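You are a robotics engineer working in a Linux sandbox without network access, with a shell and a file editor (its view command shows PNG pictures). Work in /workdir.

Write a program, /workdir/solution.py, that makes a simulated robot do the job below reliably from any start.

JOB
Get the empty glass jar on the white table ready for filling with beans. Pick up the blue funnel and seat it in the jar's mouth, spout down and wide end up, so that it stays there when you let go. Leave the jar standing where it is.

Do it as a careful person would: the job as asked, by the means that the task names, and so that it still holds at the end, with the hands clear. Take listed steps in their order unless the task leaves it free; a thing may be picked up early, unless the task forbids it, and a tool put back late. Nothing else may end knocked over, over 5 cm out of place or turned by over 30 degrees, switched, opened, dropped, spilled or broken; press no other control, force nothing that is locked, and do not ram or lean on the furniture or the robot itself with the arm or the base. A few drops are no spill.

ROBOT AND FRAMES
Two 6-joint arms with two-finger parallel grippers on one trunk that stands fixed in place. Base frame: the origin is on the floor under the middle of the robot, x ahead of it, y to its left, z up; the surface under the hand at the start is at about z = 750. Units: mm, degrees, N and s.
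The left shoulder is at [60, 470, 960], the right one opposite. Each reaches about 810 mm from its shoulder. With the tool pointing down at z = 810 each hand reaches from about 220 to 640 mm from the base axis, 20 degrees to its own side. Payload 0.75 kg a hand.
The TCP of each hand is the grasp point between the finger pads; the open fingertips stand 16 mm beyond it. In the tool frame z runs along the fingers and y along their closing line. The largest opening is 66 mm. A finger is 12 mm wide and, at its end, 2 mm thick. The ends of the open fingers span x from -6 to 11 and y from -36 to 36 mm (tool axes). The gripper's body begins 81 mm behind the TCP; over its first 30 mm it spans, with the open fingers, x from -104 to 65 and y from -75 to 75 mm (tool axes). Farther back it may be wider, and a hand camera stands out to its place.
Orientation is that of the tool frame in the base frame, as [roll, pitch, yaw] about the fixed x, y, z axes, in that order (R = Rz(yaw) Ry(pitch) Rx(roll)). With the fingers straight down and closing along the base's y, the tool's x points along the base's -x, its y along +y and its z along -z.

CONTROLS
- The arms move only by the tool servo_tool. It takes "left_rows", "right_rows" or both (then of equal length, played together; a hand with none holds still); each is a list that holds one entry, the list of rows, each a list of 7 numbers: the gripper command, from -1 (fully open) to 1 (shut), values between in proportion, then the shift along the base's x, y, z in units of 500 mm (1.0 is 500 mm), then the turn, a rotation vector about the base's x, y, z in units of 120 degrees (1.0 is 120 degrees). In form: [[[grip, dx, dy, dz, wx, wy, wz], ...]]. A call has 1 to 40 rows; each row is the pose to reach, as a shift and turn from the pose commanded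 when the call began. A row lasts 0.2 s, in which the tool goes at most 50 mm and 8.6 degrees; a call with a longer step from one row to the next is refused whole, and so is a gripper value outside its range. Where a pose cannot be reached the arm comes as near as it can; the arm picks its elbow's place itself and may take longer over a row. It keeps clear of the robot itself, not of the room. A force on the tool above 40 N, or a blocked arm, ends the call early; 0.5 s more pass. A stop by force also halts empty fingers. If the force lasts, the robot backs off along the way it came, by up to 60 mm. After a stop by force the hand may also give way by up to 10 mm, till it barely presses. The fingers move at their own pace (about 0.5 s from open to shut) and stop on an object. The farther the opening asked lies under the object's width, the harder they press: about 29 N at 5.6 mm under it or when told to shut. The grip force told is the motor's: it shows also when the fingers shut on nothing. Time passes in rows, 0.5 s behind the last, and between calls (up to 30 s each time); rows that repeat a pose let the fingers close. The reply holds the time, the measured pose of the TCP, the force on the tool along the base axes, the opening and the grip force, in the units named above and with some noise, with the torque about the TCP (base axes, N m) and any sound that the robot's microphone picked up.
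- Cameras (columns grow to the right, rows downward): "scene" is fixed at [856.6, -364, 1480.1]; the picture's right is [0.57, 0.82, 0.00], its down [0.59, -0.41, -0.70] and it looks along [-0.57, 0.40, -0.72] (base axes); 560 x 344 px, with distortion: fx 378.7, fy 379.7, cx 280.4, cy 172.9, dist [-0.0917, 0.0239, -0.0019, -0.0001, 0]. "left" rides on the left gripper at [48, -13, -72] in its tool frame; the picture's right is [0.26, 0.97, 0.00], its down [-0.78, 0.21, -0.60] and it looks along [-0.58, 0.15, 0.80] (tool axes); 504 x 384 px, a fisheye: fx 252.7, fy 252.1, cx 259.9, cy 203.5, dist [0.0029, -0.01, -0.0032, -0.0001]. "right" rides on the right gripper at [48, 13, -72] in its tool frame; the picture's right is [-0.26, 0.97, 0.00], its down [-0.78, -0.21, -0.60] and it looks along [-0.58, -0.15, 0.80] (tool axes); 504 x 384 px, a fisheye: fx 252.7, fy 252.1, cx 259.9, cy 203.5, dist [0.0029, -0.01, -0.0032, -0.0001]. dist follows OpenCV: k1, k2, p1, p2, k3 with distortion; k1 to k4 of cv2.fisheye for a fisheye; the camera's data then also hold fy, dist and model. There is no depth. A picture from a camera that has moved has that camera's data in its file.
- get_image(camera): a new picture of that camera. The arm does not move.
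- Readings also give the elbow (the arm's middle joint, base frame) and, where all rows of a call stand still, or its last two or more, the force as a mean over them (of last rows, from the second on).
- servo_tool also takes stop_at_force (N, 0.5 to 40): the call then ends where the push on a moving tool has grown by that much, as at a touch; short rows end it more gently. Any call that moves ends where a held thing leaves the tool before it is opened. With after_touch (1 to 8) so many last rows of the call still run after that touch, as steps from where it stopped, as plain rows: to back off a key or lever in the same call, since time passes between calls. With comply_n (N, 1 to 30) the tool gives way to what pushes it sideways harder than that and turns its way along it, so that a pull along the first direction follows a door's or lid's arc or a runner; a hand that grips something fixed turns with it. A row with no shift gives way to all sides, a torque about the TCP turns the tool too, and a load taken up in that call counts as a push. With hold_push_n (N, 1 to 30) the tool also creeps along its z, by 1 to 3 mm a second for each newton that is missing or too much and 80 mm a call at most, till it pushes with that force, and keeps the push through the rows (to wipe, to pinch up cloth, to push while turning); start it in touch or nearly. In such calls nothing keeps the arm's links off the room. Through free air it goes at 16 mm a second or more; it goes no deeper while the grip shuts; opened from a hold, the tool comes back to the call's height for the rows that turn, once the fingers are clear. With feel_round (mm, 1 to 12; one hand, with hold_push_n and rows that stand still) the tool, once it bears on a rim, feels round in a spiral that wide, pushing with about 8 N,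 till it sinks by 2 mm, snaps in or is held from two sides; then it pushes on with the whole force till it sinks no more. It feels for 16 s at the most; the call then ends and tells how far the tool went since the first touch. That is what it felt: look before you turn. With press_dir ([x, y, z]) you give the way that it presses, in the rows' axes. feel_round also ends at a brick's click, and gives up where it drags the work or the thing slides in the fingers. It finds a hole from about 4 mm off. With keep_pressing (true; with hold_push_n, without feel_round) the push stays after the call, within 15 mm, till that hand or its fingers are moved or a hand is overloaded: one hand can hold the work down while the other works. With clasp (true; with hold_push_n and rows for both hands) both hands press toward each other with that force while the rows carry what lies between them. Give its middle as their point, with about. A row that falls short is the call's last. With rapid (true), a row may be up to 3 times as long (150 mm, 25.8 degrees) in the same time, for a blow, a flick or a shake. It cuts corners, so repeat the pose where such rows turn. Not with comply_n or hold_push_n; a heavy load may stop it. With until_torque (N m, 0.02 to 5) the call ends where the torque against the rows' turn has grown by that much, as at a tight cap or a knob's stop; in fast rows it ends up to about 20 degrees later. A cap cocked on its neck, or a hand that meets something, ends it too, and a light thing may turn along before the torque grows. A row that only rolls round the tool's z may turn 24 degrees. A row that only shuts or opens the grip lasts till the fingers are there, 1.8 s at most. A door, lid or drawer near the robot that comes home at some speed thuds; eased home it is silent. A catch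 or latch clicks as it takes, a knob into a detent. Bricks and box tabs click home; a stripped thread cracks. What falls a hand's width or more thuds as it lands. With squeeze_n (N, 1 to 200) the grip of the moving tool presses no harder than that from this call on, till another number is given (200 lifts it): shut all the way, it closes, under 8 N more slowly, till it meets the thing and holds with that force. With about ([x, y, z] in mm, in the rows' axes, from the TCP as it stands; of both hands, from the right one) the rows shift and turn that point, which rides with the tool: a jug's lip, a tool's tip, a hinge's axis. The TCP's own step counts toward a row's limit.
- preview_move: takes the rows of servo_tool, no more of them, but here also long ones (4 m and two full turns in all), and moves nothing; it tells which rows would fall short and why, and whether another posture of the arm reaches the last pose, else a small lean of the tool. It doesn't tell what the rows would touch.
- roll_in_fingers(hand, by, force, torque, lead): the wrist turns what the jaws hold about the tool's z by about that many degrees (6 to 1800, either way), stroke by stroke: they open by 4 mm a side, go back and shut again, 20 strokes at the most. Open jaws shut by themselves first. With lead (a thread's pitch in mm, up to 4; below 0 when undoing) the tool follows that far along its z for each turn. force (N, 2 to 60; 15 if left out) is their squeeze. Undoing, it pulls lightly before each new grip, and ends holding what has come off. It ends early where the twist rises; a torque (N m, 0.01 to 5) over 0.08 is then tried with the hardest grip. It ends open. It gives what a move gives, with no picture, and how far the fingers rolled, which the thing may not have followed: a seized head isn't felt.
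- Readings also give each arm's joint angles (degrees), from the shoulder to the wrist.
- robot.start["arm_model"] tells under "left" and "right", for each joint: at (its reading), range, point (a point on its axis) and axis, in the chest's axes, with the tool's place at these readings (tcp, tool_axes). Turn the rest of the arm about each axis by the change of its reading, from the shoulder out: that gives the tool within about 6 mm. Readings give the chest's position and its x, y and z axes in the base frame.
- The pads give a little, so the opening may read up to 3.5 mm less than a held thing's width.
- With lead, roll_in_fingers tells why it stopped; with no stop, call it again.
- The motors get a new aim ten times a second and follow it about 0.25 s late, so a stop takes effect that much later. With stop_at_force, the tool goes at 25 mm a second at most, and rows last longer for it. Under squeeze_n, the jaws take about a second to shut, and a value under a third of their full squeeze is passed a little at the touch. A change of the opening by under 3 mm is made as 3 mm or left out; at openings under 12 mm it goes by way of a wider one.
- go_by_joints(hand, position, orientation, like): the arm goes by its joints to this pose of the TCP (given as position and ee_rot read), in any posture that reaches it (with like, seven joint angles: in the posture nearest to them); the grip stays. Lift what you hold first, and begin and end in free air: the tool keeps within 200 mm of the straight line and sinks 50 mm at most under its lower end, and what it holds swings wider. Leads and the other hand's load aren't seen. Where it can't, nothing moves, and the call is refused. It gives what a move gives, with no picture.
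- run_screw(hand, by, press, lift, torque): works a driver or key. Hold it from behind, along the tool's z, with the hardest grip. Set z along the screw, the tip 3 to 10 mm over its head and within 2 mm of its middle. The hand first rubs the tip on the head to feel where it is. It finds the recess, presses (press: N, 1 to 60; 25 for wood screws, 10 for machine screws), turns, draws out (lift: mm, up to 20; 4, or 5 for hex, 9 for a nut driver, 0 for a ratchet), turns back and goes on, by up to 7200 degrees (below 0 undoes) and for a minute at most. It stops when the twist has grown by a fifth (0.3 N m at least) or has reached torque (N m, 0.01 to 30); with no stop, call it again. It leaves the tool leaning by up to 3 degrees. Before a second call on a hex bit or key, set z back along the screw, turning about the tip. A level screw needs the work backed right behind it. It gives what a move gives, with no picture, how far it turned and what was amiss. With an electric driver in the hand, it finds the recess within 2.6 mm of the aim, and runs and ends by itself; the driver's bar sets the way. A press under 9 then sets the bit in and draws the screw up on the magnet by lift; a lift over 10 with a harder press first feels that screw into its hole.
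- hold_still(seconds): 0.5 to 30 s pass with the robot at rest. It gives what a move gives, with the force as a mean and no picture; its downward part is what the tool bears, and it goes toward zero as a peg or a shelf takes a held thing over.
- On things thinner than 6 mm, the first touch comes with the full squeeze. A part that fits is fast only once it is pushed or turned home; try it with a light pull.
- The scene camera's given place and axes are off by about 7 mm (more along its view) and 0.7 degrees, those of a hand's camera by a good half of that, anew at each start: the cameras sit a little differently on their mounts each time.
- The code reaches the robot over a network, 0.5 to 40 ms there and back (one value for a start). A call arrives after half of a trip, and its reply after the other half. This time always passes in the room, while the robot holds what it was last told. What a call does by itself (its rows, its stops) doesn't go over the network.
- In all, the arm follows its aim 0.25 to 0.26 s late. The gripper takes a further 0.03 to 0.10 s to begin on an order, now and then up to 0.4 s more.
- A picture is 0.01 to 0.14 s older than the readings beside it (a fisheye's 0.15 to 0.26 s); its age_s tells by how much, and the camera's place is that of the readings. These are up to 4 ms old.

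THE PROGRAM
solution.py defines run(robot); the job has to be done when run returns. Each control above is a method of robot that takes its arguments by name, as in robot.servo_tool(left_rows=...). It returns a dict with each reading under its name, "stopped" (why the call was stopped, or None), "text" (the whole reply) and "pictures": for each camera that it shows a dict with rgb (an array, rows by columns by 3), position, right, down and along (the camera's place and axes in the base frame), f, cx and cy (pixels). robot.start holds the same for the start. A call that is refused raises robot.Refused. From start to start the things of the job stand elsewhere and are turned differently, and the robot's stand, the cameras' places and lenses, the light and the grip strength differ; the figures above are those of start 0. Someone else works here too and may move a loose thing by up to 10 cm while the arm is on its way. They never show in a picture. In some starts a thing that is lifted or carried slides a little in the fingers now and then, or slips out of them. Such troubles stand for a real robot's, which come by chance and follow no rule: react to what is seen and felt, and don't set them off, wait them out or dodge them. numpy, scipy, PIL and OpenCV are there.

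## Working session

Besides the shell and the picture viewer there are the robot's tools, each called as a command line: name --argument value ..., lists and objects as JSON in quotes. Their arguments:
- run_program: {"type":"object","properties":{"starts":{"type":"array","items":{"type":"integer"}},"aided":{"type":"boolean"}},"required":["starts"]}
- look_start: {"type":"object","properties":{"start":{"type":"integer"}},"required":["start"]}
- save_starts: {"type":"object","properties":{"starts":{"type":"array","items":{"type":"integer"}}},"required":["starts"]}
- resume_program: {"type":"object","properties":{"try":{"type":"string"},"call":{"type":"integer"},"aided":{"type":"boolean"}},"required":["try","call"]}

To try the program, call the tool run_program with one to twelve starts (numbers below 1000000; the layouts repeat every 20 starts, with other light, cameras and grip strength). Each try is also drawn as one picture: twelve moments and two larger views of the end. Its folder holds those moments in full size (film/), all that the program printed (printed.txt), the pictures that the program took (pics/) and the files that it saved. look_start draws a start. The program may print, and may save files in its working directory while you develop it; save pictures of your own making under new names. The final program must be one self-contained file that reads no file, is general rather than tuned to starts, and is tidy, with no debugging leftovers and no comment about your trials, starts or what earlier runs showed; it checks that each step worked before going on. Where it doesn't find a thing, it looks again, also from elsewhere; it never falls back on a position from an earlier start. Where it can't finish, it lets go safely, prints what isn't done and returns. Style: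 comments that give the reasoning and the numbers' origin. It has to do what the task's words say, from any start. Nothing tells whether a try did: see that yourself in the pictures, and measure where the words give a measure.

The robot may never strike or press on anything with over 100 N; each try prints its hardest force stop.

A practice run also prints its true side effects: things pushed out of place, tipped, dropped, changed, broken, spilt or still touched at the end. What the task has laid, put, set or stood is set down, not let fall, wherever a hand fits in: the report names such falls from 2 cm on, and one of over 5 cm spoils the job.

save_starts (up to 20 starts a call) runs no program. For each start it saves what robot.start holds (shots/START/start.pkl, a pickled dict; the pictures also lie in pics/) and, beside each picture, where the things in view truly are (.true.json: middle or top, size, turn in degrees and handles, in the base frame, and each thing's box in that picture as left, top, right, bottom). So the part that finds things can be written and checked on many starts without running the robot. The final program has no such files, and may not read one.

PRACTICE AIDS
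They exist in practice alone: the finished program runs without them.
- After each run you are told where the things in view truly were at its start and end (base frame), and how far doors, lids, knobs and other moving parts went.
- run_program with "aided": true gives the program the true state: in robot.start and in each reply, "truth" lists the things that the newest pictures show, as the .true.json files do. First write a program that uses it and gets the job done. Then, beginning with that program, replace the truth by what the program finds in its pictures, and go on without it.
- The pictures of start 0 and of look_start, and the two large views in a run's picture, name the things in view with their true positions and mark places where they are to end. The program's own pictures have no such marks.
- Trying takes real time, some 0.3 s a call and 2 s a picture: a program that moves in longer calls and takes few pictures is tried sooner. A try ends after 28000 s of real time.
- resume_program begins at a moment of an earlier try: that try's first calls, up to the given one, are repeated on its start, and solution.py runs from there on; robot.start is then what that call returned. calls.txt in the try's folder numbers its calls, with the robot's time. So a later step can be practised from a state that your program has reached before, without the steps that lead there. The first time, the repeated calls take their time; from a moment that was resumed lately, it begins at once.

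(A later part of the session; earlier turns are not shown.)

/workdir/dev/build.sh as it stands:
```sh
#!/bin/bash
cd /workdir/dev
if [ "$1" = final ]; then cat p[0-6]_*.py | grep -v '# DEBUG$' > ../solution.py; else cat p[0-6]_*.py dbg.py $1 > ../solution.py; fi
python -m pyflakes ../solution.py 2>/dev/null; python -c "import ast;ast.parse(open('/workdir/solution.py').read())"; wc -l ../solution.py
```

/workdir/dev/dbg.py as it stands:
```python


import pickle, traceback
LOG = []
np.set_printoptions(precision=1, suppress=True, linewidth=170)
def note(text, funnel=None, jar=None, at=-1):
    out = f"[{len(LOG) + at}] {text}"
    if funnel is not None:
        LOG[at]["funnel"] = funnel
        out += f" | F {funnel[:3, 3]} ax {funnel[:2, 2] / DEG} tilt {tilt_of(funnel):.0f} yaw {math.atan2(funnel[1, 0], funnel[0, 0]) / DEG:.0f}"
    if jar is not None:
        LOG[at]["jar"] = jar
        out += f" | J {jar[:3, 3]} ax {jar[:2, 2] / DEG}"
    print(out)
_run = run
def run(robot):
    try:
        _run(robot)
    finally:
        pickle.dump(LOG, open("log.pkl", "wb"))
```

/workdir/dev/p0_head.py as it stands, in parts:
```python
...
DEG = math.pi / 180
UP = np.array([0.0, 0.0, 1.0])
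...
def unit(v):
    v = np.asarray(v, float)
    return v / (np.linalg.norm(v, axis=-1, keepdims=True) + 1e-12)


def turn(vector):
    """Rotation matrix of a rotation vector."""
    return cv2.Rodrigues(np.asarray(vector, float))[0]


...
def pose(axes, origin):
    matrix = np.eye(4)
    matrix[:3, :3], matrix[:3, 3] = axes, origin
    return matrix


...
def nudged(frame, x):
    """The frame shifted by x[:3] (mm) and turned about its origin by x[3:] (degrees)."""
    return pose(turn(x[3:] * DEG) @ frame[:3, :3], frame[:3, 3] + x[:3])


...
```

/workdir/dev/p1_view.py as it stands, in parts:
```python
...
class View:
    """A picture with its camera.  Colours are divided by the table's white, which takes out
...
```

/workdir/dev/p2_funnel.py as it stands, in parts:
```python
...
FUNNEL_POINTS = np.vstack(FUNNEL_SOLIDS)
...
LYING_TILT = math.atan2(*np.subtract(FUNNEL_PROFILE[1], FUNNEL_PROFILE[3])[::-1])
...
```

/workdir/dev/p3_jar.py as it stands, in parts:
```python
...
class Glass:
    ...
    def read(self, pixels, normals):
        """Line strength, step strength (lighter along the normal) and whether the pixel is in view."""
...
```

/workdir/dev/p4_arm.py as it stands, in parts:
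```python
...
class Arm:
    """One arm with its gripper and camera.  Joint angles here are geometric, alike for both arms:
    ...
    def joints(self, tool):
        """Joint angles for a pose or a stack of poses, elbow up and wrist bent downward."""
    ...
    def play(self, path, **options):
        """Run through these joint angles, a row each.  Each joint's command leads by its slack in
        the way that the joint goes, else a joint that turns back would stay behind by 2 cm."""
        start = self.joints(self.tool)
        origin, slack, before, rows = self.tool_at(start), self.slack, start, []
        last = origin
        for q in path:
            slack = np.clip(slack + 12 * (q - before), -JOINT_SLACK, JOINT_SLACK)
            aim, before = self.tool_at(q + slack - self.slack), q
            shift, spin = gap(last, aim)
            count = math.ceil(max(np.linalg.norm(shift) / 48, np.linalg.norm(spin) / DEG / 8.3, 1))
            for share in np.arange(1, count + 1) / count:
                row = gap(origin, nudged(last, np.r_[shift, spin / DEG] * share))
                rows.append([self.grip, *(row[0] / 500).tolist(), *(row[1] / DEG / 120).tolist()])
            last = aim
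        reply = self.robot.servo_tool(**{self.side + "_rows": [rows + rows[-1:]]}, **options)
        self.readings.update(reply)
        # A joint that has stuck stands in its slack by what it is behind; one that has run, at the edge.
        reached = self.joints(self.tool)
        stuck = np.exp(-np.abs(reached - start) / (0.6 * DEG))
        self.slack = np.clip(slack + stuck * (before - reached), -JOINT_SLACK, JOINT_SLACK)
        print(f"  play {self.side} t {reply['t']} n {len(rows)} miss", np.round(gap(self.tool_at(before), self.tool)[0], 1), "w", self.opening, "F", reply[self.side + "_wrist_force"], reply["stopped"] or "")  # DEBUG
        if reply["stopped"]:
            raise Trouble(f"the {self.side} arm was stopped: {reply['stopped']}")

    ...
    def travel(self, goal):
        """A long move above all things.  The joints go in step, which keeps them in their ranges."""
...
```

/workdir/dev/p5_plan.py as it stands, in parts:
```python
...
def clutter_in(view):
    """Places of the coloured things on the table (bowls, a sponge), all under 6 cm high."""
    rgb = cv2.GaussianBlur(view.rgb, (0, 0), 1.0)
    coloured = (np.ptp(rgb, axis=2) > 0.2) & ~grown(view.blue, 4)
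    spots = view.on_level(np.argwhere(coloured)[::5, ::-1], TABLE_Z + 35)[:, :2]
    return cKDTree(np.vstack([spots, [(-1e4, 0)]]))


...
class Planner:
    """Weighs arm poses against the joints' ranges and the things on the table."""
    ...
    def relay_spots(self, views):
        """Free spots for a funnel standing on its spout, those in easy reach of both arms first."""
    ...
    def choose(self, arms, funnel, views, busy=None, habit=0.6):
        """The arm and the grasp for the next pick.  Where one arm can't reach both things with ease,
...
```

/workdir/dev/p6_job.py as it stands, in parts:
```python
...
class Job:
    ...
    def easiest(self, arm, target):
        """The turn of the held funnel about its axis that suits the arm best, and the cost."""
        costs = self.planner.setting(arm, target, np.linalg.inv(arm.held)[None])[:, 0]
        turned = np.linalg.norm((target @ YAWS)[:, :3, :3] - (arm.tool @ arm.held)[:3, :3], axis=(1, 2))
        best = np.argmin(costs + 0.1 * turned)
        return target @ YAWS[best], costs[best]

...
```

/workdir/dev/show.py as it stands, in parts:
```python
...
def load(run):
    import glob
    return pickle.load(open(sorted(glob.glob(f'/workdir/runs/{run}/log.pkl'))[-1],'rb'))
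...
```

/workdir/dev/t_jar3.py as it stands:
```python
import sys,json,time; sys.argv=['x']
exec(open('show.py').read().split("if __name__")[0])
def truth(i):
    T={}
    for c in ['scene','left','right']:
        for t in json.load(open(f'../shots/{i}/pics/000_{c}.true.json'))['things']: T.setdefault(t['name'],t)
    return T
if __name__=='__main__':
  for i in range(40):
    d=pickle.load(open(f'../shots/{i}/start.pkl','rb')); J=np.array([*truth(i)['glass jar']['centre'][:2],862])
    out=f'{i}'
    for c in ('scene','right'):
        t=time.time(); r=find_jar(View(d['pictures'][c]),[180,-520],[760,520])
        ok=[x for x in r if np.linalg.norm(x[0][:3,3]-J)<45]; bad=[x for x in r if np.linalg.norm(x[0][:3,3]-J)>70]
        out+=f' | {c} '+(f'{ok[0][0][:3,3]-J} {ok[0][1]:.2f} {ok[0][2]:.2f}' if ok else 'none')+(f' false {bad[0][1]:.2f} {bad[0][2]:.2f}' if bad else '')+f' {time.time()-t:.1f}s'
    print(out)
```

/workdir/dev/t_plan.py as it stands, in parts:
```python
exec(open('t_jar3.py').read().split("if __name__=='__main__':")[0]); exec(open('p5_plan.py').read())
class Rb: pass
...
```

```bash
cd /workdir; for s in 2 6 7 8 9 10 18; do echo "== $s"; grep -E "Looking|survey|first look|options|stopped|stand:" runs/007_start$s/printed.txt | cut -c1-190; done
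```

```text
== 2
[2] survey | F [592.2 278.4 828.1] ax [ 1.8 -2.2] tilt 3 yaw 166 | J [ 494.9 -113.4  862.4] ax [-0. -0.]
  options [('left', False, 3.02), ('left', True, 2.52), ('right', False, inf), ('right', True, inf)]
[3] first look | F [608.  266.  822.2] ax [-2.   1.8] tilt 3 yaw 165
  options [('left', False, 3.06), ('left', True, 2.01), ('right', False, inf), ('right', True, inf)]
   stand: spout z 764.9 rise [ 0.  -0.1  0.2] behind -0.5
   stand: spout z 760.9 rise [-0.3 -0.2  0.1] behind -1.5
   stand: spout z 758.6 rise [-0.1  0.   0.1] behind -0.8
   stand: spout z 754.9 rise [-0.4  1.3  0.8] behind -1.6
   stand: spout z 753.0 rise [-0.2  0.4  0.4] behind -0.8
   stand: spout z 751.6 rise [-0.3  0.5  0.6] behind 1.1
   stand: spout z 751.2 rise [-0.4  0.3  0.7] behind 3.3
   stand: spout z 749.5 rise [-0.8 -1.1  2.3] behind 4.8
[22] survey | F [343.   11.6 826.4] ax [ 1.9 -2. ] tilt 3 yaw 169 | J [ 494.8 -113.3  862.4] ax [-0. -0.]
  options [('left', False, 3.16), ('left', True, 2.74), ('right', False, 1.51), ('right', True, 2.9)]
[23] first look | F [366.7   1.9 816.1] ax [-1.7  0.8] tilt 2 yaw 167
  options [('left', False, 3.19), ('left', True, 2.76), ('right', False, 1.0), ('right', True, 2.55)]
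Looking again: the funnel is not where it was a moment ago
[29] survey | F [350.  -34.4 825.6] ax [ 1.8 -1.2] tilt 2 yaw 167 | J [ 494.9 -113.4  862.3] ax [-0. -0.]
  options [('left', False, 3.26), ('left', True, 2.54), ('right', False, 1.51), ('right', True, 2.54)]
[30] first look | F [375.  -44.3 815.5] ax [-1.8  0.8] tilt 2 yaw 165
  options [('left', False, 3.21), ('left', True, 2.54), ('right', False, 0.97), ('right', True, 2.08)]
== 6
[2] survey | F [569.4  77.8 820.9] ax [ 0.  -0.4] tilt 0 yaw -67 | J [ 481.4 -153.6  862.2] ax [-0.1  0. ]
  options [('left', False, 4.42), ('left', True, 2.7), ('right', False, 5.29), ('right', True, 6.78)]
[3] first look | F [567.7  92.4 816.2] ax [-0.8 -3.6] tilt 4 yaw -67
  options [('left', False, 4.18), ('left', True, 2.15), ('right', False, inf), ('right', True, inf)]
   stand: spout z 764.3 rise [-0.   0.3 -0.1] behind 0.6
   stand: spout z 756.1 rise [ 0.4  0.2 -0.3] behind -4.7
   stand: spout z 757.0 rise [ 0.5  0.2 -0.2] behind -0.6
   stand: spout z 755.5 rise [ 0.6  0.3 -0.3] behind 0.9
   stand: spout z 755.6 rise [ 0.7  0.4 -0.3] behind 3.9
   stand: spout z 750.6 rise [0.9 0.4 0.1] behind 2.1
   stand: spout z 749.4 rise [1.9 1.6 0.8] behind 3.5
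   stand: spout z 747.3 rise [3.3 3.5 2.8] behind 4.7
[23] survey | F [400.4  -7.7 819.9] ax [-0.7  0.3] tilt 1 yaw -49 | J [ 481.4 -153.6  862.2] ax [-0.1  0. ]
  options [('left', False, 4.73), ('left', True, 2.85), ('right', False, 1.51), ('right', True, 3.07)]
[24] first look | F [405.3  10.8 820.2] ax [-3.6  0. ] tilt 4 yaw -47
  options [('left', False, 4.48), ('left', True, 2.85), ('right', False, 0.96), ('right', True, 2.77)]
Looking again: the funnel is not where it was a moment ago
[30] survey | F [368.3  45.5 820.2] ax [-0.4  0.4] tilt 1 yaw -49 | J [ 481.4 -153.6  862.2] ax [-0.1  0. ]
  options [('left', False, 4.81), ('left', True, 2.52), ('right', False, 1.51), ('right', True, 2.52)]
[31] first look | F [370.8  70.4 816.4] ax [-4.1  0.3] tilt 4 yaw -48
  options [('left', False, 4.71), ('left', True, 2.52), ('right', False, 1.02), ('right', True, 2.05)]
== 7
[2] survey | F [545.2 132.  821.8] ax [ 0.2 -1. ] tilt 1 yaw -75 | J [554.  -68.6 862. ] ax [-0.  0.]
  options [('left', False, 3.01), ('left', True, 2.54), ('right', False, inf), ('right', True, inf)]
[3] first look | F [547.3 137.3 814.6] ax [3.5 2.4] tilt 4 yaw -70
  options [('left', False, 3.15), ('left', True, 2.04), ('right', False, inf), ('right', True, inf)]
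   stand: spout z 765.0 rise [0.2 0.1 0. ] behind -0.4
   stand: spout z 760.1 rise [ 0.2 -0.  -0.1] behind -2.0
   stand: spout z 760.6 rise [ 0.7 -0.2 -0.1] behind 1.4
   stand: spout z 757.3 rise [ 0.2 -0.6  0.2] behind 0.9
   stand: spout z 752.4 rise [ 0.4 -0.9  0.1] behind -1.0
   stand: spout z 749.7 rise [ 0.6 -0.7 -0. ] behind -0.5
   stand: spout z 746.0 rise [ 0.5 -0.7  0.2] behind -1.2
   stand: spout z 745.3 rise [ 0.6 -0.7  0.1] behind 1.0
   stand: spout z 744.8 rise [0.6 1.  1.1] behind 3.5
   stand: spout z 744.6 rise [0.7 1.2 1.3] behind 6.1
[25] survey | F [370.5 -13.2 822.5] ax [-0.1 -1.6] tilt 2 yaw -75 | J [554.  -68.7 862. ] ax [-0. -0.]
  options [('left', False, 3.04), ('left', True, 2.74), ('right', False, 1.55), ('right', True, 2.94)]
[26] first look | F [375.7  -4.8 820.5] ax [ 1.7 -1.7] tilt 2 yaw -76
  options [('left', False, 3.02), ('left', True, 2.74), ('right', False, 0.96), ('right', True, 2.37)]
== 8
[2] survey | F [345.6 237.  821.3] ax [-2.6  0.4] tilt 3 yaw -1 | J [446.3  95.1 862. ] ax [-0. -0.]
  options [('left', False, 1.53), ('left', True, 2.54), ('right', False, inf), ('right', True, inf)]
[3] first look | F [358.9 247.  820.9] ax [-5.2 -1.3] tilt 5 yaw -1
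  options [('left', False, 1.01), ('left', True, 2.05), ('right', False, inf), ('right', True, inf)]
Looking again: the funnel is not where it was a moment ago
[9] survey | F [403.8 290.5 800. ] ax [ 12.6 -52.7] tilt 71 yaw 172 | J [458.8 106.5 870. ] ax [-5.8 -1.8]
  options [('left', False, 3.63), ('left', True, 5.83), ('right', False, inf), ('right', True, inf)]
[10] first look | F [405.  321.2 794.9] ax [11.6 49.3] tilt 62 yaw -33
  options [('left', False, 1.52), ('left', True, 2.52), ('right', False, inf), ('right', True, inf)]
[12] first look | F [370.  345.6 778.9] ax [14.2 46.8] tilt 59 yaw -31
  options [('left', False, 1.28), ('left', True, 2.33), ('right', False, inf), ('right', True, inf)]
== 9
[2] survey | F [459.8 -69.2 819. ] ax [-0.5  1.3] tilt 1 yaw -53 | J [ 340.1 -248.7  862. ] ax [-0.  0.]
  options [('left', False, inf), ('left', True, 3.03), ('right', False, 1.55), ('right', True, 2.52)]
[3] first look | F [470.6 -52.2 816.7] ax [ 1.3 -0.6] tilt 1 yaw -54
  options [('left', False, inf), ('left', True, 3.07), ('right', False, 0.98), ('right', True, 1.95)]
Looking again: the funnel is not where it was a moment ago
[9] survey | F [400.8  -4.8 807.8] ax [-29.7  35.1] tilt 53 yaw -51 | J [ 340.1 -248.7  862. ] ax [-0.  0.]
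  options [('left', False, inf), ('left', True, 3.31), ('right', False, 1.82), ('right', True, 3.01)]
[10] first look | F [403.7  22.5 793.5] ax [-28.4  35.1] tilt 52 yaw -49
  options [('left', False, inf), ('left', True, 3.4), ('right', False, 1.73), ('right', True, 2.89)]
== 10
[2] survey | F [ 303.1 -105.8  821. ] ax [-0.5 -0.4] tilt 1 yaw -98 | J [ 441.6 -173.3  862. ] ax [-0. -0.]
  options [('left', False, 4.26), ('left', True, 2.59), ('right', False, 1.51), ('right', True, 2.58)]
[3] first look | F [ 310.9 -101.5  821.9] ax [-3.6  1.4] tilt 4 yaw -95
  options [('left', False, 4.03), ('left', True, 2.58), ('right', False, 0.97), ('right', True, 2.05)]
Looking again: the funnel is not where it was a moment ago
[9] survey | F [336.6 -38.  821.4] ax [-0.9 -0.4] tilt 1 yaw -97 | J [ 441.4 -173.2  862. ] ax [ 0. -0.]
  options [('left', False, 4.16), ('left', True, 2.65), ('right', False, 1.51), ('right', True, 2.84)]
[10] first look | F [346.4 -33.6 822. ] ax [-4.1  1.5] tilt 4 yaw -95
  options [('left', False, 3.93), ('left', True, 2.65), ('right', False, 0.97), ('right', True, 2.38)]
== 18
[2] survey | F [291.6  24.2 799. ] ax [48.3  6.3] tilt 58 yaw -96 | J [ 341.7 -161.1  862. ] ax [-0. -0.]
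  options [('left', False, 2.4), ('left', True, 2.72), ('right', False, 2.76), ('right', True, 3.82)]
[3] first look | F [292.9   8.6 806.5] ax [48.9 14.2] tilt 63 yaw -90
  options [('left', False, 2.01), ('left', True, 2.32), ('right', False, 3.76), ('right', True, 4.77)]
```

View /workdir/runs/007_start8/film.png

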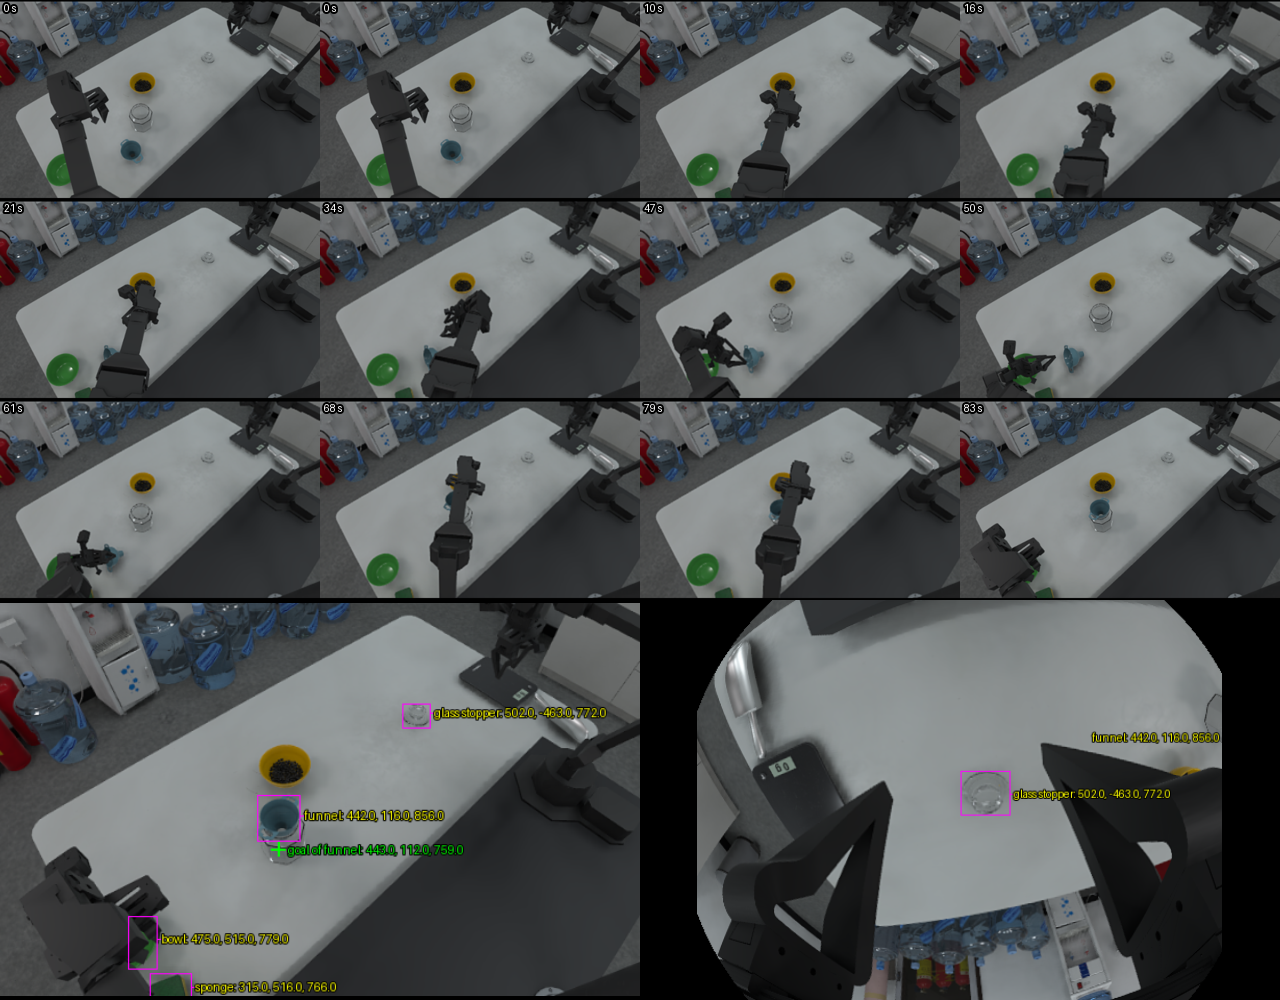

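```bash
cd /workdir; for s in 8 9 10; do grep -B7 "Looking" runs/007_start$s/printed.txt | cut -c1-170; done; cd dev; python show.py 007_start8:3,5,6,10 007_start9:3,5,6,10 007_start10:3,5,6,10
```

```text
  play left t 12.7 n 2 miss [ 0.   0.2 -0.6] w 36.0 F [2.1, -2.6, 6.5] 
  play left t 14.2 n 4 miss [ 1.3 -1.   0.2] w 36.0 F [0.6, -2.6, 6.9] 
[5] close in 80 match 0.91 moved [2.5 0.9] | F [357.  245.4 820.6] ax [-5.3 -0.7] tilt 5 yaw -2
  play left t 15.9 n 4 miss [-0.4  1.  -0.5] w 36.0 F [1.6, -3.7, 6.0] 
[6] close in 42 match 0.57 moved [48.2  5.2] | F [387.7 281.8 827.7] ax [-5.5 -1.6] tilt 6 yaw -7
  play left t 17.2 n 2 miss [-0.3  0.5 -1.1] w 36.0 F [1.2, -1.7, 5.2] 
  play left t 19.0 n 5 miss [ 1.1 -1.9 -1.3] w 36.0 F [0.3, 1.7, -8.6] 
Looking again: the funnel is not where it was a moment ago
  play right t 17.0 n 2 miss [ 0.1 -0.  -1.2] w 36.0 F [2.1, 2.7, 6.5] 
  play right t 18.6 n 4 miss [-0.6  0.7  0.5] w 36.0 F [-13.0, -17.5, -1.4] 
[5] close in 80 match 0.91 moved [2.  0.7] | F [472.  -52.3 818. ] ax [ 1.8 -1.1] tilt 2 yaw -54
  play right t 20.2 n 4 miss [-0.9 -1.  -2. ] w 36.0 F [-0.3, 0.8, 5.8] 
[6] close in 42 match 0.00 moved [12.7  4.9] | F [472.5 -39.9 820.6] ax [0.4 0. ] tilt 0 yaw -58
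  play right t 21.6 n 2 miss [-0.1 -0.2 -0.4] w 36.0 F [0.0, 0.1, 4.5] 
  play right t 23.3 n 5 miss [-0.3 -1.5 -4.9] w 36.0 F [0.5, -1.6, -9.0] 
Looking again: the funnel is not where it was a moment ago
  play right t 17.2 n 2 miss [-0.2 -0.2 -0.8] w 36.0 F [0.6, -0.8, 4.2] 
  play right t 18.5 n 3 miss [-1.1 -0.9 -1.2] w 36.0 F [-0.3, -2.8, 4.4] 
[5] close in 80 match 0.85 moved [3.1 0.6] | F [ 308.3 -100.   822.1] ax [-3.3  1.7] tilt 4 yaw -95
  play right t 20.1 n 4 miss [-0.4 -0.7  0.2] w 36.0 F [-1.9, -0.9, 4.8] 
[6] close in 42 match 0.76 moved [74.4  1. ] | F [334.5 -30.4 822.9] ax [-2.9  2.5] tilt 4 yaw -95
  play right t 21.4 n 2 miss [ 0.1 -0.  -0.2] w 36.0 F [-0.7, -2.5, 4.9] 
  play right t 23.2 n 5 miss [1.2 2.2 1.9] w 36.0 F [0.6, 1.2, -8.8] 
Looking again: the funnel is not where it was a moment ago
```

View /workdir/v/z.png

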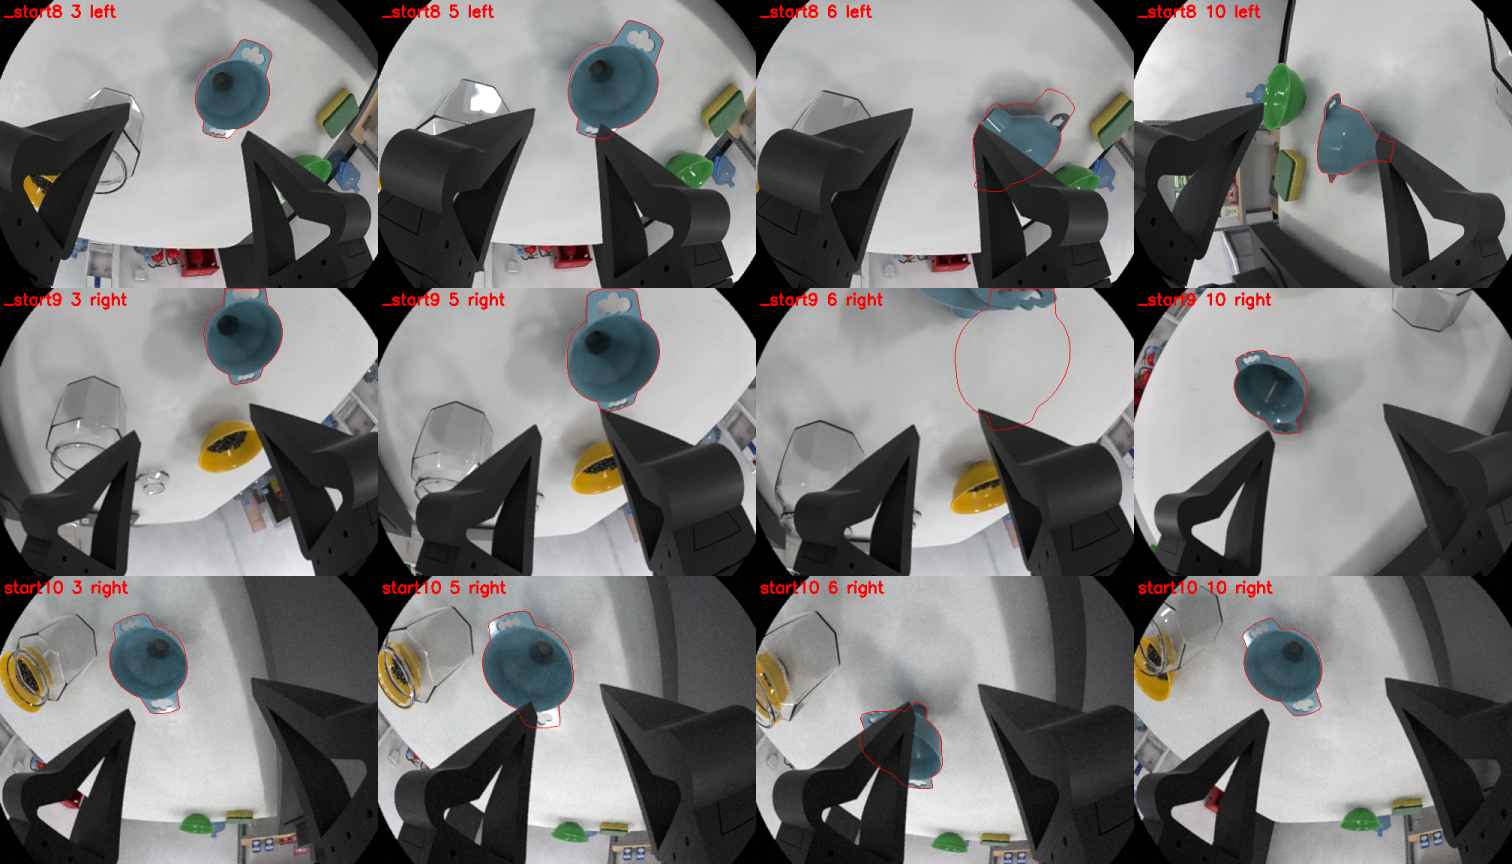

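```bash
cd /workdir/dev; python - <<'EOF'
s=open('dbg.py').read()
s=s.replace('''_run = run
''','''_print, _out = print, []
def print(*a):
    text = " ".join(map(str, a)); _out.append(text)
    if text[:1].isupper(): _print(text)
_run = run
''').replace('''        pickle.dump(LOG, open("log.pkl", "wb"))
''','''        pickle.dump(LOG, open("log.pkl", "wb")); open("debug.txt", "w").write("\\n".join(_out) + "\\n")
''')
open('dbg.py','w').write(s)
s=open('p4_arm.py').read()
s=s.replace('''reply[self.side + "_wrist_force"], reply["stopped"] or "")  # DEBUG''','''reply[self.side + "_wrist_force"], "q", np.round(reached / DEG).astype(int), reply["stopped"] or "")  # DEBUG''')
open('p4_arm.py','w').write(s)
EOF
cat > x_drop.py <<'EOF'

_seat, DROPS = Job.seat, [5]
def seat(self, arm, view):
    if DROPS[0] == 0:
        return _seat(self, arm, view)
    DROPS[0] -= 1
    rng = np.random.default_rng(int(self.planner.jar[0, 3] * 100) + DROPS[0])
    spot = self.planner.relay_spots(self.views)[rng.integers(40)]
    target, cost = self.easiest(arm, spot)
    if np.isfinite(cost):
        arm.travel(target @ np.linalg.inv(arm.held))
    start = arm.tool; d = np.r_[unit(rng.normal(size=2)) * rng.uniform(0, 20), 0, rng.normal(size=3) * 2]
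    arm.held = None; arm.grip = 0.8
    try: arm.play([arm.joints(nudged(start, d * k)) for k in (1, 2, 3)])
    except Trouble as t: print("Stop", t)
    self.robot.hold_still(seconds=2)
    for c in ("scene", arm.side):
        T = [t for t in self.robot.get_image(camera=c)["truth"] if t["name"] == "funnel"]
        if T: print("Dropped from", spot[:2, 3], "to", T[0]["centre"], "tilt", T[0].get("tilt"), "yaw", T[0].get("yaw")); break
    return False
Job.seat = seat
ATTEMPTS = 16
EOF
./build.sh x_drop.py
cat > t_cov.py <<'EOF'
exec(open('t_jar3.py').read().split("if __name__=='__main__':")[0]); exec(open('p5_plan.py').read())
import io,contextlib
class Rb: pass
rng=np.random.default_rng(0); res=[]
for i in range(20):
    d=pickle.load(open(f'../shots/{i}/start.pkl','rb')); T=truth(i); rb=Rb(); rb.start=d
    arms=[Arm(rb,s,dict(d)) for s in('left','right')]
    V=[View(d['pictures'][c]) for c in('scene','left','right')]
    J=pose(np.eye(3),[*T['glass jar']['centre'][:2],862]); P=Planner(J,clutter_in(V[0]))
    for k in range(8):
        while True:
            p=np.array(T['funnel']['centre'][:2])+rng.uniform(-110,110,2)
            if p[0]>250 and np.linalg.norm(p-J[:2,3])>115: break
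        ax=turn(UP*rng.uniform(0,6.3))@turn([0,LYING_TILT,0])@turn(UP*rng.uniform(0,6.3))
        F=pose(ax,[*p,750-(FUNNEL_POINTS@ax[2]).min()])
        if F[2,3]>803: continue
        b=io.StringIO()
        with contextlib.redirect_stdout(b):
            try: a,G,spot=P.choose(arms,F,V)
            except Trouble: a=None
        o=eval(b.getvalue().split('options')[1].replace('inf','99')); c=min(x[2] for x in o)
        res.append(c)
        if c>4.2: print(i,p,'to jar',np.linalg.norm(p-J[:2,3]).round(),'mouth',round(math.atan2(ax[1,2],ax[0,2])/DEG),'tab up',round(abs(ax[2,0]),2),o)
print(len(res),np.percentile(res,[25,50,75,90]),np.mean(np.array(res)>90))
EOF
python t_cov.py
```

```text
1151 ../solution.py
0 [542.1  56.4] to jar 234.0 mouth 15 tab up 0.87 [('left', False, 99), ('left', True, 6.19), ('right', False, 99), ('right', True, 99)]
0 [521.6 202.7] to jar 375.0 mouth -66 tab up 0.87 [('left', False, 99), ('left', True, 5.17), ('right', False, 99), ('right', True, 99)]
0 [537.4  81.4] to jar 257.0 mouth 0 tab up 0.87 [('left', False, 99), ('left', True, 99), ('right', False, 99), ('right', True, 99)]
2 [698.  371.9] to jar 525.0 mouth 5 tab up 0.58 [('left', False, 99), ('left', True, 99), ('right', False, 99), ('right', True, 99)]
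2 [709.9 369.6] to jar 527.0 mouth 54 tab up 0.86 [('left', False, 4.87), ('left', True, 6.2), ('right', False, 99), ('right', True, 99)]
6 [664.7   1.9] to jar 234.0 mouth -180 tab up 0.02 [('left', False, 99), ('left', True, 99), ('right', False, 99), ('right', True, 99)]
6 [653.8 154.5] to jar 342.0 mouth -30 tab up 0.6 [('left', False, 99), ('left', True, 99), ('right', False, 99), ('right', True, 99)]
6 [562.2  22. ] to jar 182.0 mouth -117 tab up 0.36 [('left', False, 4.51), ('left', True, 5.81), ('right', False, 4.68), ('right', True, 5.75)]
7 [617.2 134.9] to jar 208.0 mouth -66 tab up 0.69 [('left', False, 99), ('left', True, 99), ('right', False, 99), ('right', True, 99)]
7 [525.  100.6] to jar 169.0 mouth -1 tab up 0.18 [('left', False, 99), ('left', True, 99), ('right', False, 99), ('right', True, 99)]
7 [547.8 122. ] to jar 187.0 mouth -43 tab up 0.74 [('left', False, 99), ('left', True, 99), ('right', False, 99), ('right', True, 99)]
7 [596.9 202.6] to jar 270.0 mouth -72 tab up 0.39 [('left', False, 4.99), ('left', True, 6.37), ('right', False, 99), ('right', True, 99)]
9 [478.1  23.9] to jar 283.0 mouth 0 tab up 0.52 [('left', False, 5.25), ('left', True, 6.22), ('right', False, 99), ('right', True, 99)]
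10 [ 318.6 -169. ] to jar 119.0 mouth -8 tab up 0.68 [('left', False, 99), ('left', True, 99), ('right', False, 99), ('right', True, 99)]
12 [607.7 201.4] to jar 258.0 mouth -5 tab up 0.46 [('left', False, 99), ('left', True, 99), ('right', False, 99), ('right', True, 99)]
12 [508.2 124.8] to jar 133.0 mouth -79 tab up 0.42 [('left', False, 99), ('left', True, 99), ('right', False, 99), ('right', True, 99)]
13 [571.1 260. ] to jar 353.0 mouth -9 tab up 0.4 [('left', False, 99), ('left', True, 99), ('right', False, 99), ('right', True, 99)]
128 [2.1 2.6 3.3 5.2] 0.0859375
```

run_program --starts '[11,12,13,14,15]' --aided true

```text
start 11: the program ran to its end; ended at 251 s after 181 calls; force stops 0; side effects: funnel tipped; picture: runs/008_start11/film.png
truly, at the start (base frame, mm): funnel middle [445.0, 36.0, 786.0], turned -45.0 degrees; jar top [363.0, -179.0, 756.0], turned 146.0 degrees; glass jar middle [363.0, -179.0, 806.0], turned 146.0 degrees; bowl middle [532.0, -185.0, 779.0], turned -90.0 degrees
truly, at the end (base frame, mm): funnel middle [216.0, 68.0, 786.0], turned -100.0 degrees; glass jar middle [363.0, -179.0, 806.0], turned 146.0 degrees; sponge middle [315.0, 516.0, 766.0]; bowl middle [475.0, 515.0, 779.0], turned -90.0 degrees; bowl middle [532.0, -185.0, 779.0], turned -90.0 degrees
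Dropped from [280. -20.] to [340.0, -20.0, 777.0] tilt 61 yaw -108.0
Dropped from [460.  40.] to [361.0, 28.0, 777.0] tilt 61 yaw -73.0
Looking again: the funnel is not where it was seen
Dropped from [460.  80.] to [318.0, 52.0, 777.0] tilt 61 yaw -78.0
Looking again: the funnel is not where it was seen
Looking again: the funnel is not where it was seen
Looking again: the funnel is not where it was seen
Looking again: the funnel is not where it was seen
Looking again: the funnel is not where it was seen
Dropped from [400.  80.] to [216.0, 68.0, 786.0] tilt 180 yaw -100.0
Looking again: no grasp of the funnel is within reach
Looking again: no grasp of the funnel is within reach
Looking again: no grasp of the funnel is within reach
Looking again: no grasp of the funnel is within reach
Looking again: no grasp of the funnel is within reach
Looking again: no grasp of the funnel is within reach
Not done: the funnel does not sit in the jar.

start 12: the program ran to its end; ended at 597 s after 575 calls; force stops 0; side effects: none; picture: runs/008_start12/film.png
truly, at the start (base frame, mm): funnel middle [502.0, 185.0, 786.0], turned 1.0 degrees; glass jar middle [391.0, 62.0, 806.0], turned -96.0 degrees
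truly, at the end (base frame, mm): funnel middle [393.0, 62.0, 856.0], turned 168.0 degrees; jar top [391.0, 62.0, 756.0], turned -96.0 degrees; sponge middle [365.0, 566.0, 766.0]; bowl middle [525.0, 565.0, 779.0], turned -90.0 degrees; glass stopper middle [552.0, -413.0, 772.0], turned -90.0 degrees; flour scoop middle [242.0, -745.0, 771.0], turned -10.0 degrees; kitchen scale middle [469.0, -746.0, 759.0], turned -92.0 degrees; kitchen scale tare button middle [381.0, -798.0, 769.0], slid to -0.0 (shut 0.0, open 2.0)
truly, parts that move: kitchen scale tare button slides from 0 (shut) to 2 (open) mm: -0 at the start, -0 to -0 on the way, -0 at the end
Looking again: the funnel is not where it was a moment ago
Dropped from [ 340. -140.] to [510.0, 43.0, 777.0] tilt 61 yaw -12.0
Dropped from [280. 240.] to [377.0, -77.0, 777.0] tilt 61 yaw 121.0
Looking again: the funnel is not where it was seen
Dropped from [ 300. -180.] to [302.0, -228.0, 777.0] tilt 61 yaw 180.0
Dropped from [ 320. -240.] to [330.0, -288.0, 777.0] tilt 61 yaw 162.0
Dropped from [520. 200.] to [366.0, -75.0, 777.0] tilt 61 yaw 137.0
The funnel sits in the jar's mouth.

start 13: the program ran to its end; ended at 211 s after 144 calls; force stops 0; side effects: funnel tipped; picture: runs/008_start13/film.png
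truly, at the start (base frame, mm): funnel middle [528.0, 327.0, 786.0], turned -82.0 degrees; jar top [411.0, -55.0, 756.0], turned -63.0 degrees; glass jar middle [411.0, -55.0, 806.0], turned -63.0 degrees; bowl middle [475.0, 615.0, 779.0], turned -90.0 degrees; bowl middle [602.0, 37.0, 779.0], turned -90.0 degrees; sponge middle [315.0, 616.0, 766.0]
truly, at the end (base frame, mm): funnel middle [344.0, 32.0, 805.0], turned 30.0 degrees; glass jar middle [411.0, -55.0, 806.0], turned -63.0 degrees; sponge middle [315.0, 616.0, 766.0]; bowl middle [475.0, 615.0, 779.0], turned -90.0 degrees; bowl middle [602.0, 37.0, 779.0], turned -90.0 degrees
truly, parts that move: kitchen scale tare button slides from 0 (shut) to 2 (open) mm: -0 at the start, -0 to -0 on the way, -0 at the end
Dropped from [340. 140.] to [286.0, 148.0, 777.0] tilt 61 yaw -89.0
Dropped from [360. 160.] to [344.0, 32.0, 805.0] tilt 135 yaw 30.0
Looking again: the funnel is not where it was seen
Looking again: the funnel is not where it was seen
Looking again: no grasp of the funnel is within reach
Looking again: no grasp of the funnel is within reach
Looking again: the funnel is not where it was seen
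Looking again: no grasp of the funnel is within reach
Looking again: no grasp of the funnel is within reach
Looking again: the funnel is not where it was seen
Looking again: the funnel is not where it was seen
Looking again: no grasp of the funnel is within reach
Looking again: no grasp of the funnel is within reach
Looking again: the funnel is not where it was seen
Looking again: no grasp of the funnel is within reach
Looking again: the funnel is not where it was seen
Not done: the funnel does not sit in the jar.

start 14: the program ran to its end; ended at 629 s after 451 calls; force stops 0; side effects: funnel tipped; picture: runs/008_start14/film.png
truly, at the start (base frame, mm): funnel middle [455.0, 88.0, 786.0], turned 132.0 degrees; jar top [339.0, -217.0, 756.0], turned -53.0 degrees; glass jar middle [339.0, -217.0, 806.0], turned -53.0 degrees; bowl middle [569.0, -135.0, 779.0], turned -90.0 degrees
truly, at the end (base frame, mm): funnel middle [217.0, 12.0, 776.0], turned 84.0 degrees; jar top [339.0, -217.0, 756.0], turned -53.0 degrees; glass jar middle [339.0, -217.0, 806.0], turned -53.0 degrees; bowl middle [569.0, -135.0, 779.0], turned -90.0 degrees; sponge middle [415.0, 566.0, 766.0]; bowl middle [575.0, 565.0, 779.0], turned -90.0 degrees
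Dropped from [320. 100.] to [362.0, 104.0, 777.0] tilt 61 yaw 122.0
Dropped from [400. 100.] to [538.0, 19.0, 777.0] tilt 61 yaw 144.0
Dropped from [320.  80.] to [367.0, 111.0, 777.0] tilt 61 yaw 140.0
Dropped from [320. 140.] to [446.0, 5.0, 777.0] tilt 61 yaw 127.0
Dropped from [300.  40.] to [217.0, 12.0, 776.0] tilt 64 yaw 84.0
Looking again: the funnel is not where it was seen
Looking again: the funnel is not where it was seen
Looking again: the funnel is not where it was seen
Looking again: the funnel is not where it was seen
Looking again: the funnel is not where it was seen
Looking again: the funnel is not where it was seen
Looking again: the funnel is not where it was seen
Looking again: the funnel is not where it was seen
Not done: the funnel does not sit in the jar.

start 15: the program ran to its end; ended at 263 s after 188 calls; force stops 0; side effects: funnel tipped; picture: runs/008_start15/film.png
truly, at the start (base frame, mm): funnel middle [275.0, 33.0, 786.0], turned -154.0 degrees; glass jar middle [273.0, -184.0, 806.0], turned -126.0 degrees; bowl middle [470.0, -185.0, 779.0], turned -90.0 degrees; glass stopper middle [552.0, -463.0, 772.0], turned -90.0 degrees
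truly, at the end (base frame, mm): funnel middle [443.0, -7.0, 786.0], turned -119.0 degrees; bowl middle [470.0, -185.0, 779.0], turned -90.0 degrees; glass jar middle [273.0, -184.0, 806.0], turned -126.0 degrees; sponge middle [365.0, 516.0, 766.0]; bowl middle [525.0, 515.0, 779.0], turned -90.0 degrees
Dropped from [440.  40.] to [276.0, 83.0, 777.0] tilt 61 yaw -130.0
Looking again: the funnel is not where it was seen
Dropped from [360.  40.] to [396.0, 129.0, 777.0] tilt 61 yaw -51.0
Dropped from [300. 120.] to [334.0, 86.0, 777.0] tilt 61 yaw -169.0
Dropped from [380. 160.] to [443.0, -7.0, 786.0] tilt 180 yaw -119.0
Looking again: no grasp of the funnel is within reach
Looking again: no grasp of the funnel is within reach
Looking again: no grasp of the funnel is within reach
Looking again: no grasp of the funnel is within reach
Looking again: no grasp of the funnel is within reach
Looking again: no grasp of the funnel is within reach
Looking again: no grasp of the funnel is within reach
Looking again: no grasp of the funnel is within reach
Looking again: no grasp of the funnel is within reach
Looking again: no grasp of the funnel is within reach
Not done: the funnel does not sit in the jar.
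```

```bash
cd /workdir; for s in 11 14; do echo == $s; grep -E "Looking|survey|first look|Dropped|readings" runs/008_start$s/debug.txt | cut -c1-150 | tail -n 62 | head -n 34; done
```

```text
== 11
[12] survey | F [349.4 -32.8 802.6] ax [49.7 -1.2] tilt 60 yaw -109 | J [ 336.  -194.6  862.1] ax [-0. -0.]
  readings [(0.8, 63, 805)]
[13] first look | F [370.9 -15.6 805.1] ax [50.9 -4.2] tilt 63 yaw -110
Dropped from [460.  40.] to [361.0, 28.0, 777.0] tilt 61 yaw -73.0
  readings [(0.62, 71, 796), (0.61, 73, 800), (0.58, 75, 800), (0.57, 75, 796), (0.57, 75, 796)]
[22] survey | F [354.    3.2 799.5] ax [ 40.6 -37.6] tilt 75 yaw -54 | J [ 336.  -194.6  862.1] ax [-0. -0.]
  readings []
Looking again: the funnel is not where it was seen
  readings [(0.63, 71, 795), (0.63, 71, 800), (0.62, 72, 795), (0.56, 75, 796), (0.56, 75, 796)]
[27] survey | F [352.3   6.3 800. ] ax [ 37.7 -38.9] tilt 71 yaw 53 | J [ 335.1 -195.5  862. ] ax [-0. -0.]
  readings [(0.82, 58, 808)]
[28] first look | F [340.6  34.4 807.7] ax [-48.8   2.8] tilt 58 yaw 117
  readings [(0.77, 60, 786), (0.52, 52, 799)]
[30] first look | F [323.   28.4 785.6] ax [-49.5  -0.2] tilt 60 yaw -75
Dropped from [460.  80.] to [318.0, 52.0, 777.0] tilt 61 yaw -78.0
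  readings [(0.64, 70, 795), (0.61, 68, 795), (0.58, 75, 799), (0.57, 75, 796), (0.57, 76, 801)]
[39] survey | F [308.7  27.1 799.3] ax [ 37.3 -40.9] tilt 75 yaw -58 | J [ 336.  -194.6  862.1] ax [-0. -0.]
  readings []
Looking again: the funnel is not where it was seen
  readings [(0.62, 73, 795), (0.61, 73, 795), (0.59, 76, 800), (0.59, 75, 796), (0.58, 75, 799)]
[44] survey | F [309.3  27.2 799.1] ax [ 37.3 -41.1] tilt 75 yaw -57 | J [ 336.  -194.6  862.1] ax [-0. -0.]
  readings []
Looking again: the funnel is not where it was seen
  readings [(0.63, 73, 795), (0.62, 72, 795), (0.59, 75, 796), (0.59, 75, 799), (0.58, 76, 800)]
[49] survey | F [308.8  26.9 799.1] ax [ 36.9 -41.3] tilt 75 yaw -60 | J [ 334.6 -196.4  862. ] ax [-0. -0.]
  readings []
Looking again: the funnel is not where it was seen
  readings [(0.63, 69, 795), (0.61, 68, 795), (0.6, 74, 799), (0.58, 75, 796), (0.58, 76, 801)]
[54] survey | F [309.2  28.7 799.1] ax [ 37.9 -39.9] tilt 74 yaw -68 | J [ 334.6 -196.4  862. ] ax [-0. -0.]
  readings []
Looking again: the funnel is not where it was seen
  readings [(0.62, 73, 795), (0.61, 72, 795), (0.59, 75, 799), (0.58, 75, 796), (0.58, 76, 800)]
[59] survey | F [309.9  28.5 799.3] ax [ 38.1 -40.2] tilt 75 yaw -45 | J [ 334.6 -196.4  862. ] ax [-0. -0.]
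  readings []
== 14
  readings [(0.67, 6, 825), (0.64, 49, 815), (0.62, 48, 815)]
[149] first look | F [200.5   0.7 824.8] ax [ 2.4 -5.4] tilt 6 yaw 152
  readings [(0.77, 55, 795), (0.63, 179, 749), (0.61, 1, 821), (0.52, 56, 795)]
[151] first look | F [197.7  19.9 794.6] ax [23.2 40.9] tilt 55 yaw -12
  readings []
Looking again: the funnel is not where it was seen
  readings []
  readings []
  readings []
  readings []
  readings []
  readings []
  readings [(0.67, 63, 801), (0.61, 68, 799), (0.59, 53, 797), (0.57, 67, 795), (0.5, 71, 795)]
[162] survey | F [230.6  -6.8 800.9] ax [ 32.6 -39.5] tilt 63 yaw 66 | J [ 356.5 -222.4  867.6] ax [-1.2  1.4]
  readings [(0.69, 49, 815)]
[163] first look | F [199.7  10.2 815. ] ax [ 17.1 -40. ] tilt 49 yaw 171
  readings [(0.59, 53, 798), (0.58, 55, 799), (0.53, 55, 798)]
[165] first look | F [218.   25.6 797.8] ax [28.2 36.4] tilt 53 yaw -59
  readings [(0.51, 6, 842)]
[167] first look | F [191.7  48.4 842.2] ax [-5.7  2.9] tilt 6 yaw 24
  readings []
Looking again: the funnel is not where it was seen
  readings []
  readings []
  readings []
  readings []
  readings []
  readings []
  readings [(0.68, 55, 800), (0.6, 52, 798), (0.58, 68, 799), (0.55, 67, 795)]
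[178] survey | F [226.5  -2.3 800.3] ax [ 27.1 -38.6] tilt 55 yaw 68 | J [ 355.3 -222.   869.4] ax [-1.1  1.7]
  readings []
Looking again: the funnel is not where it was seen
  readings []
  readings []
```

```bash
cd /workdir/dev; python show.py 008_start11:22,23,28,39,40 008_start14:149,151,162,163,165 008_start13:-1,-2
```

```text
(no output)
```

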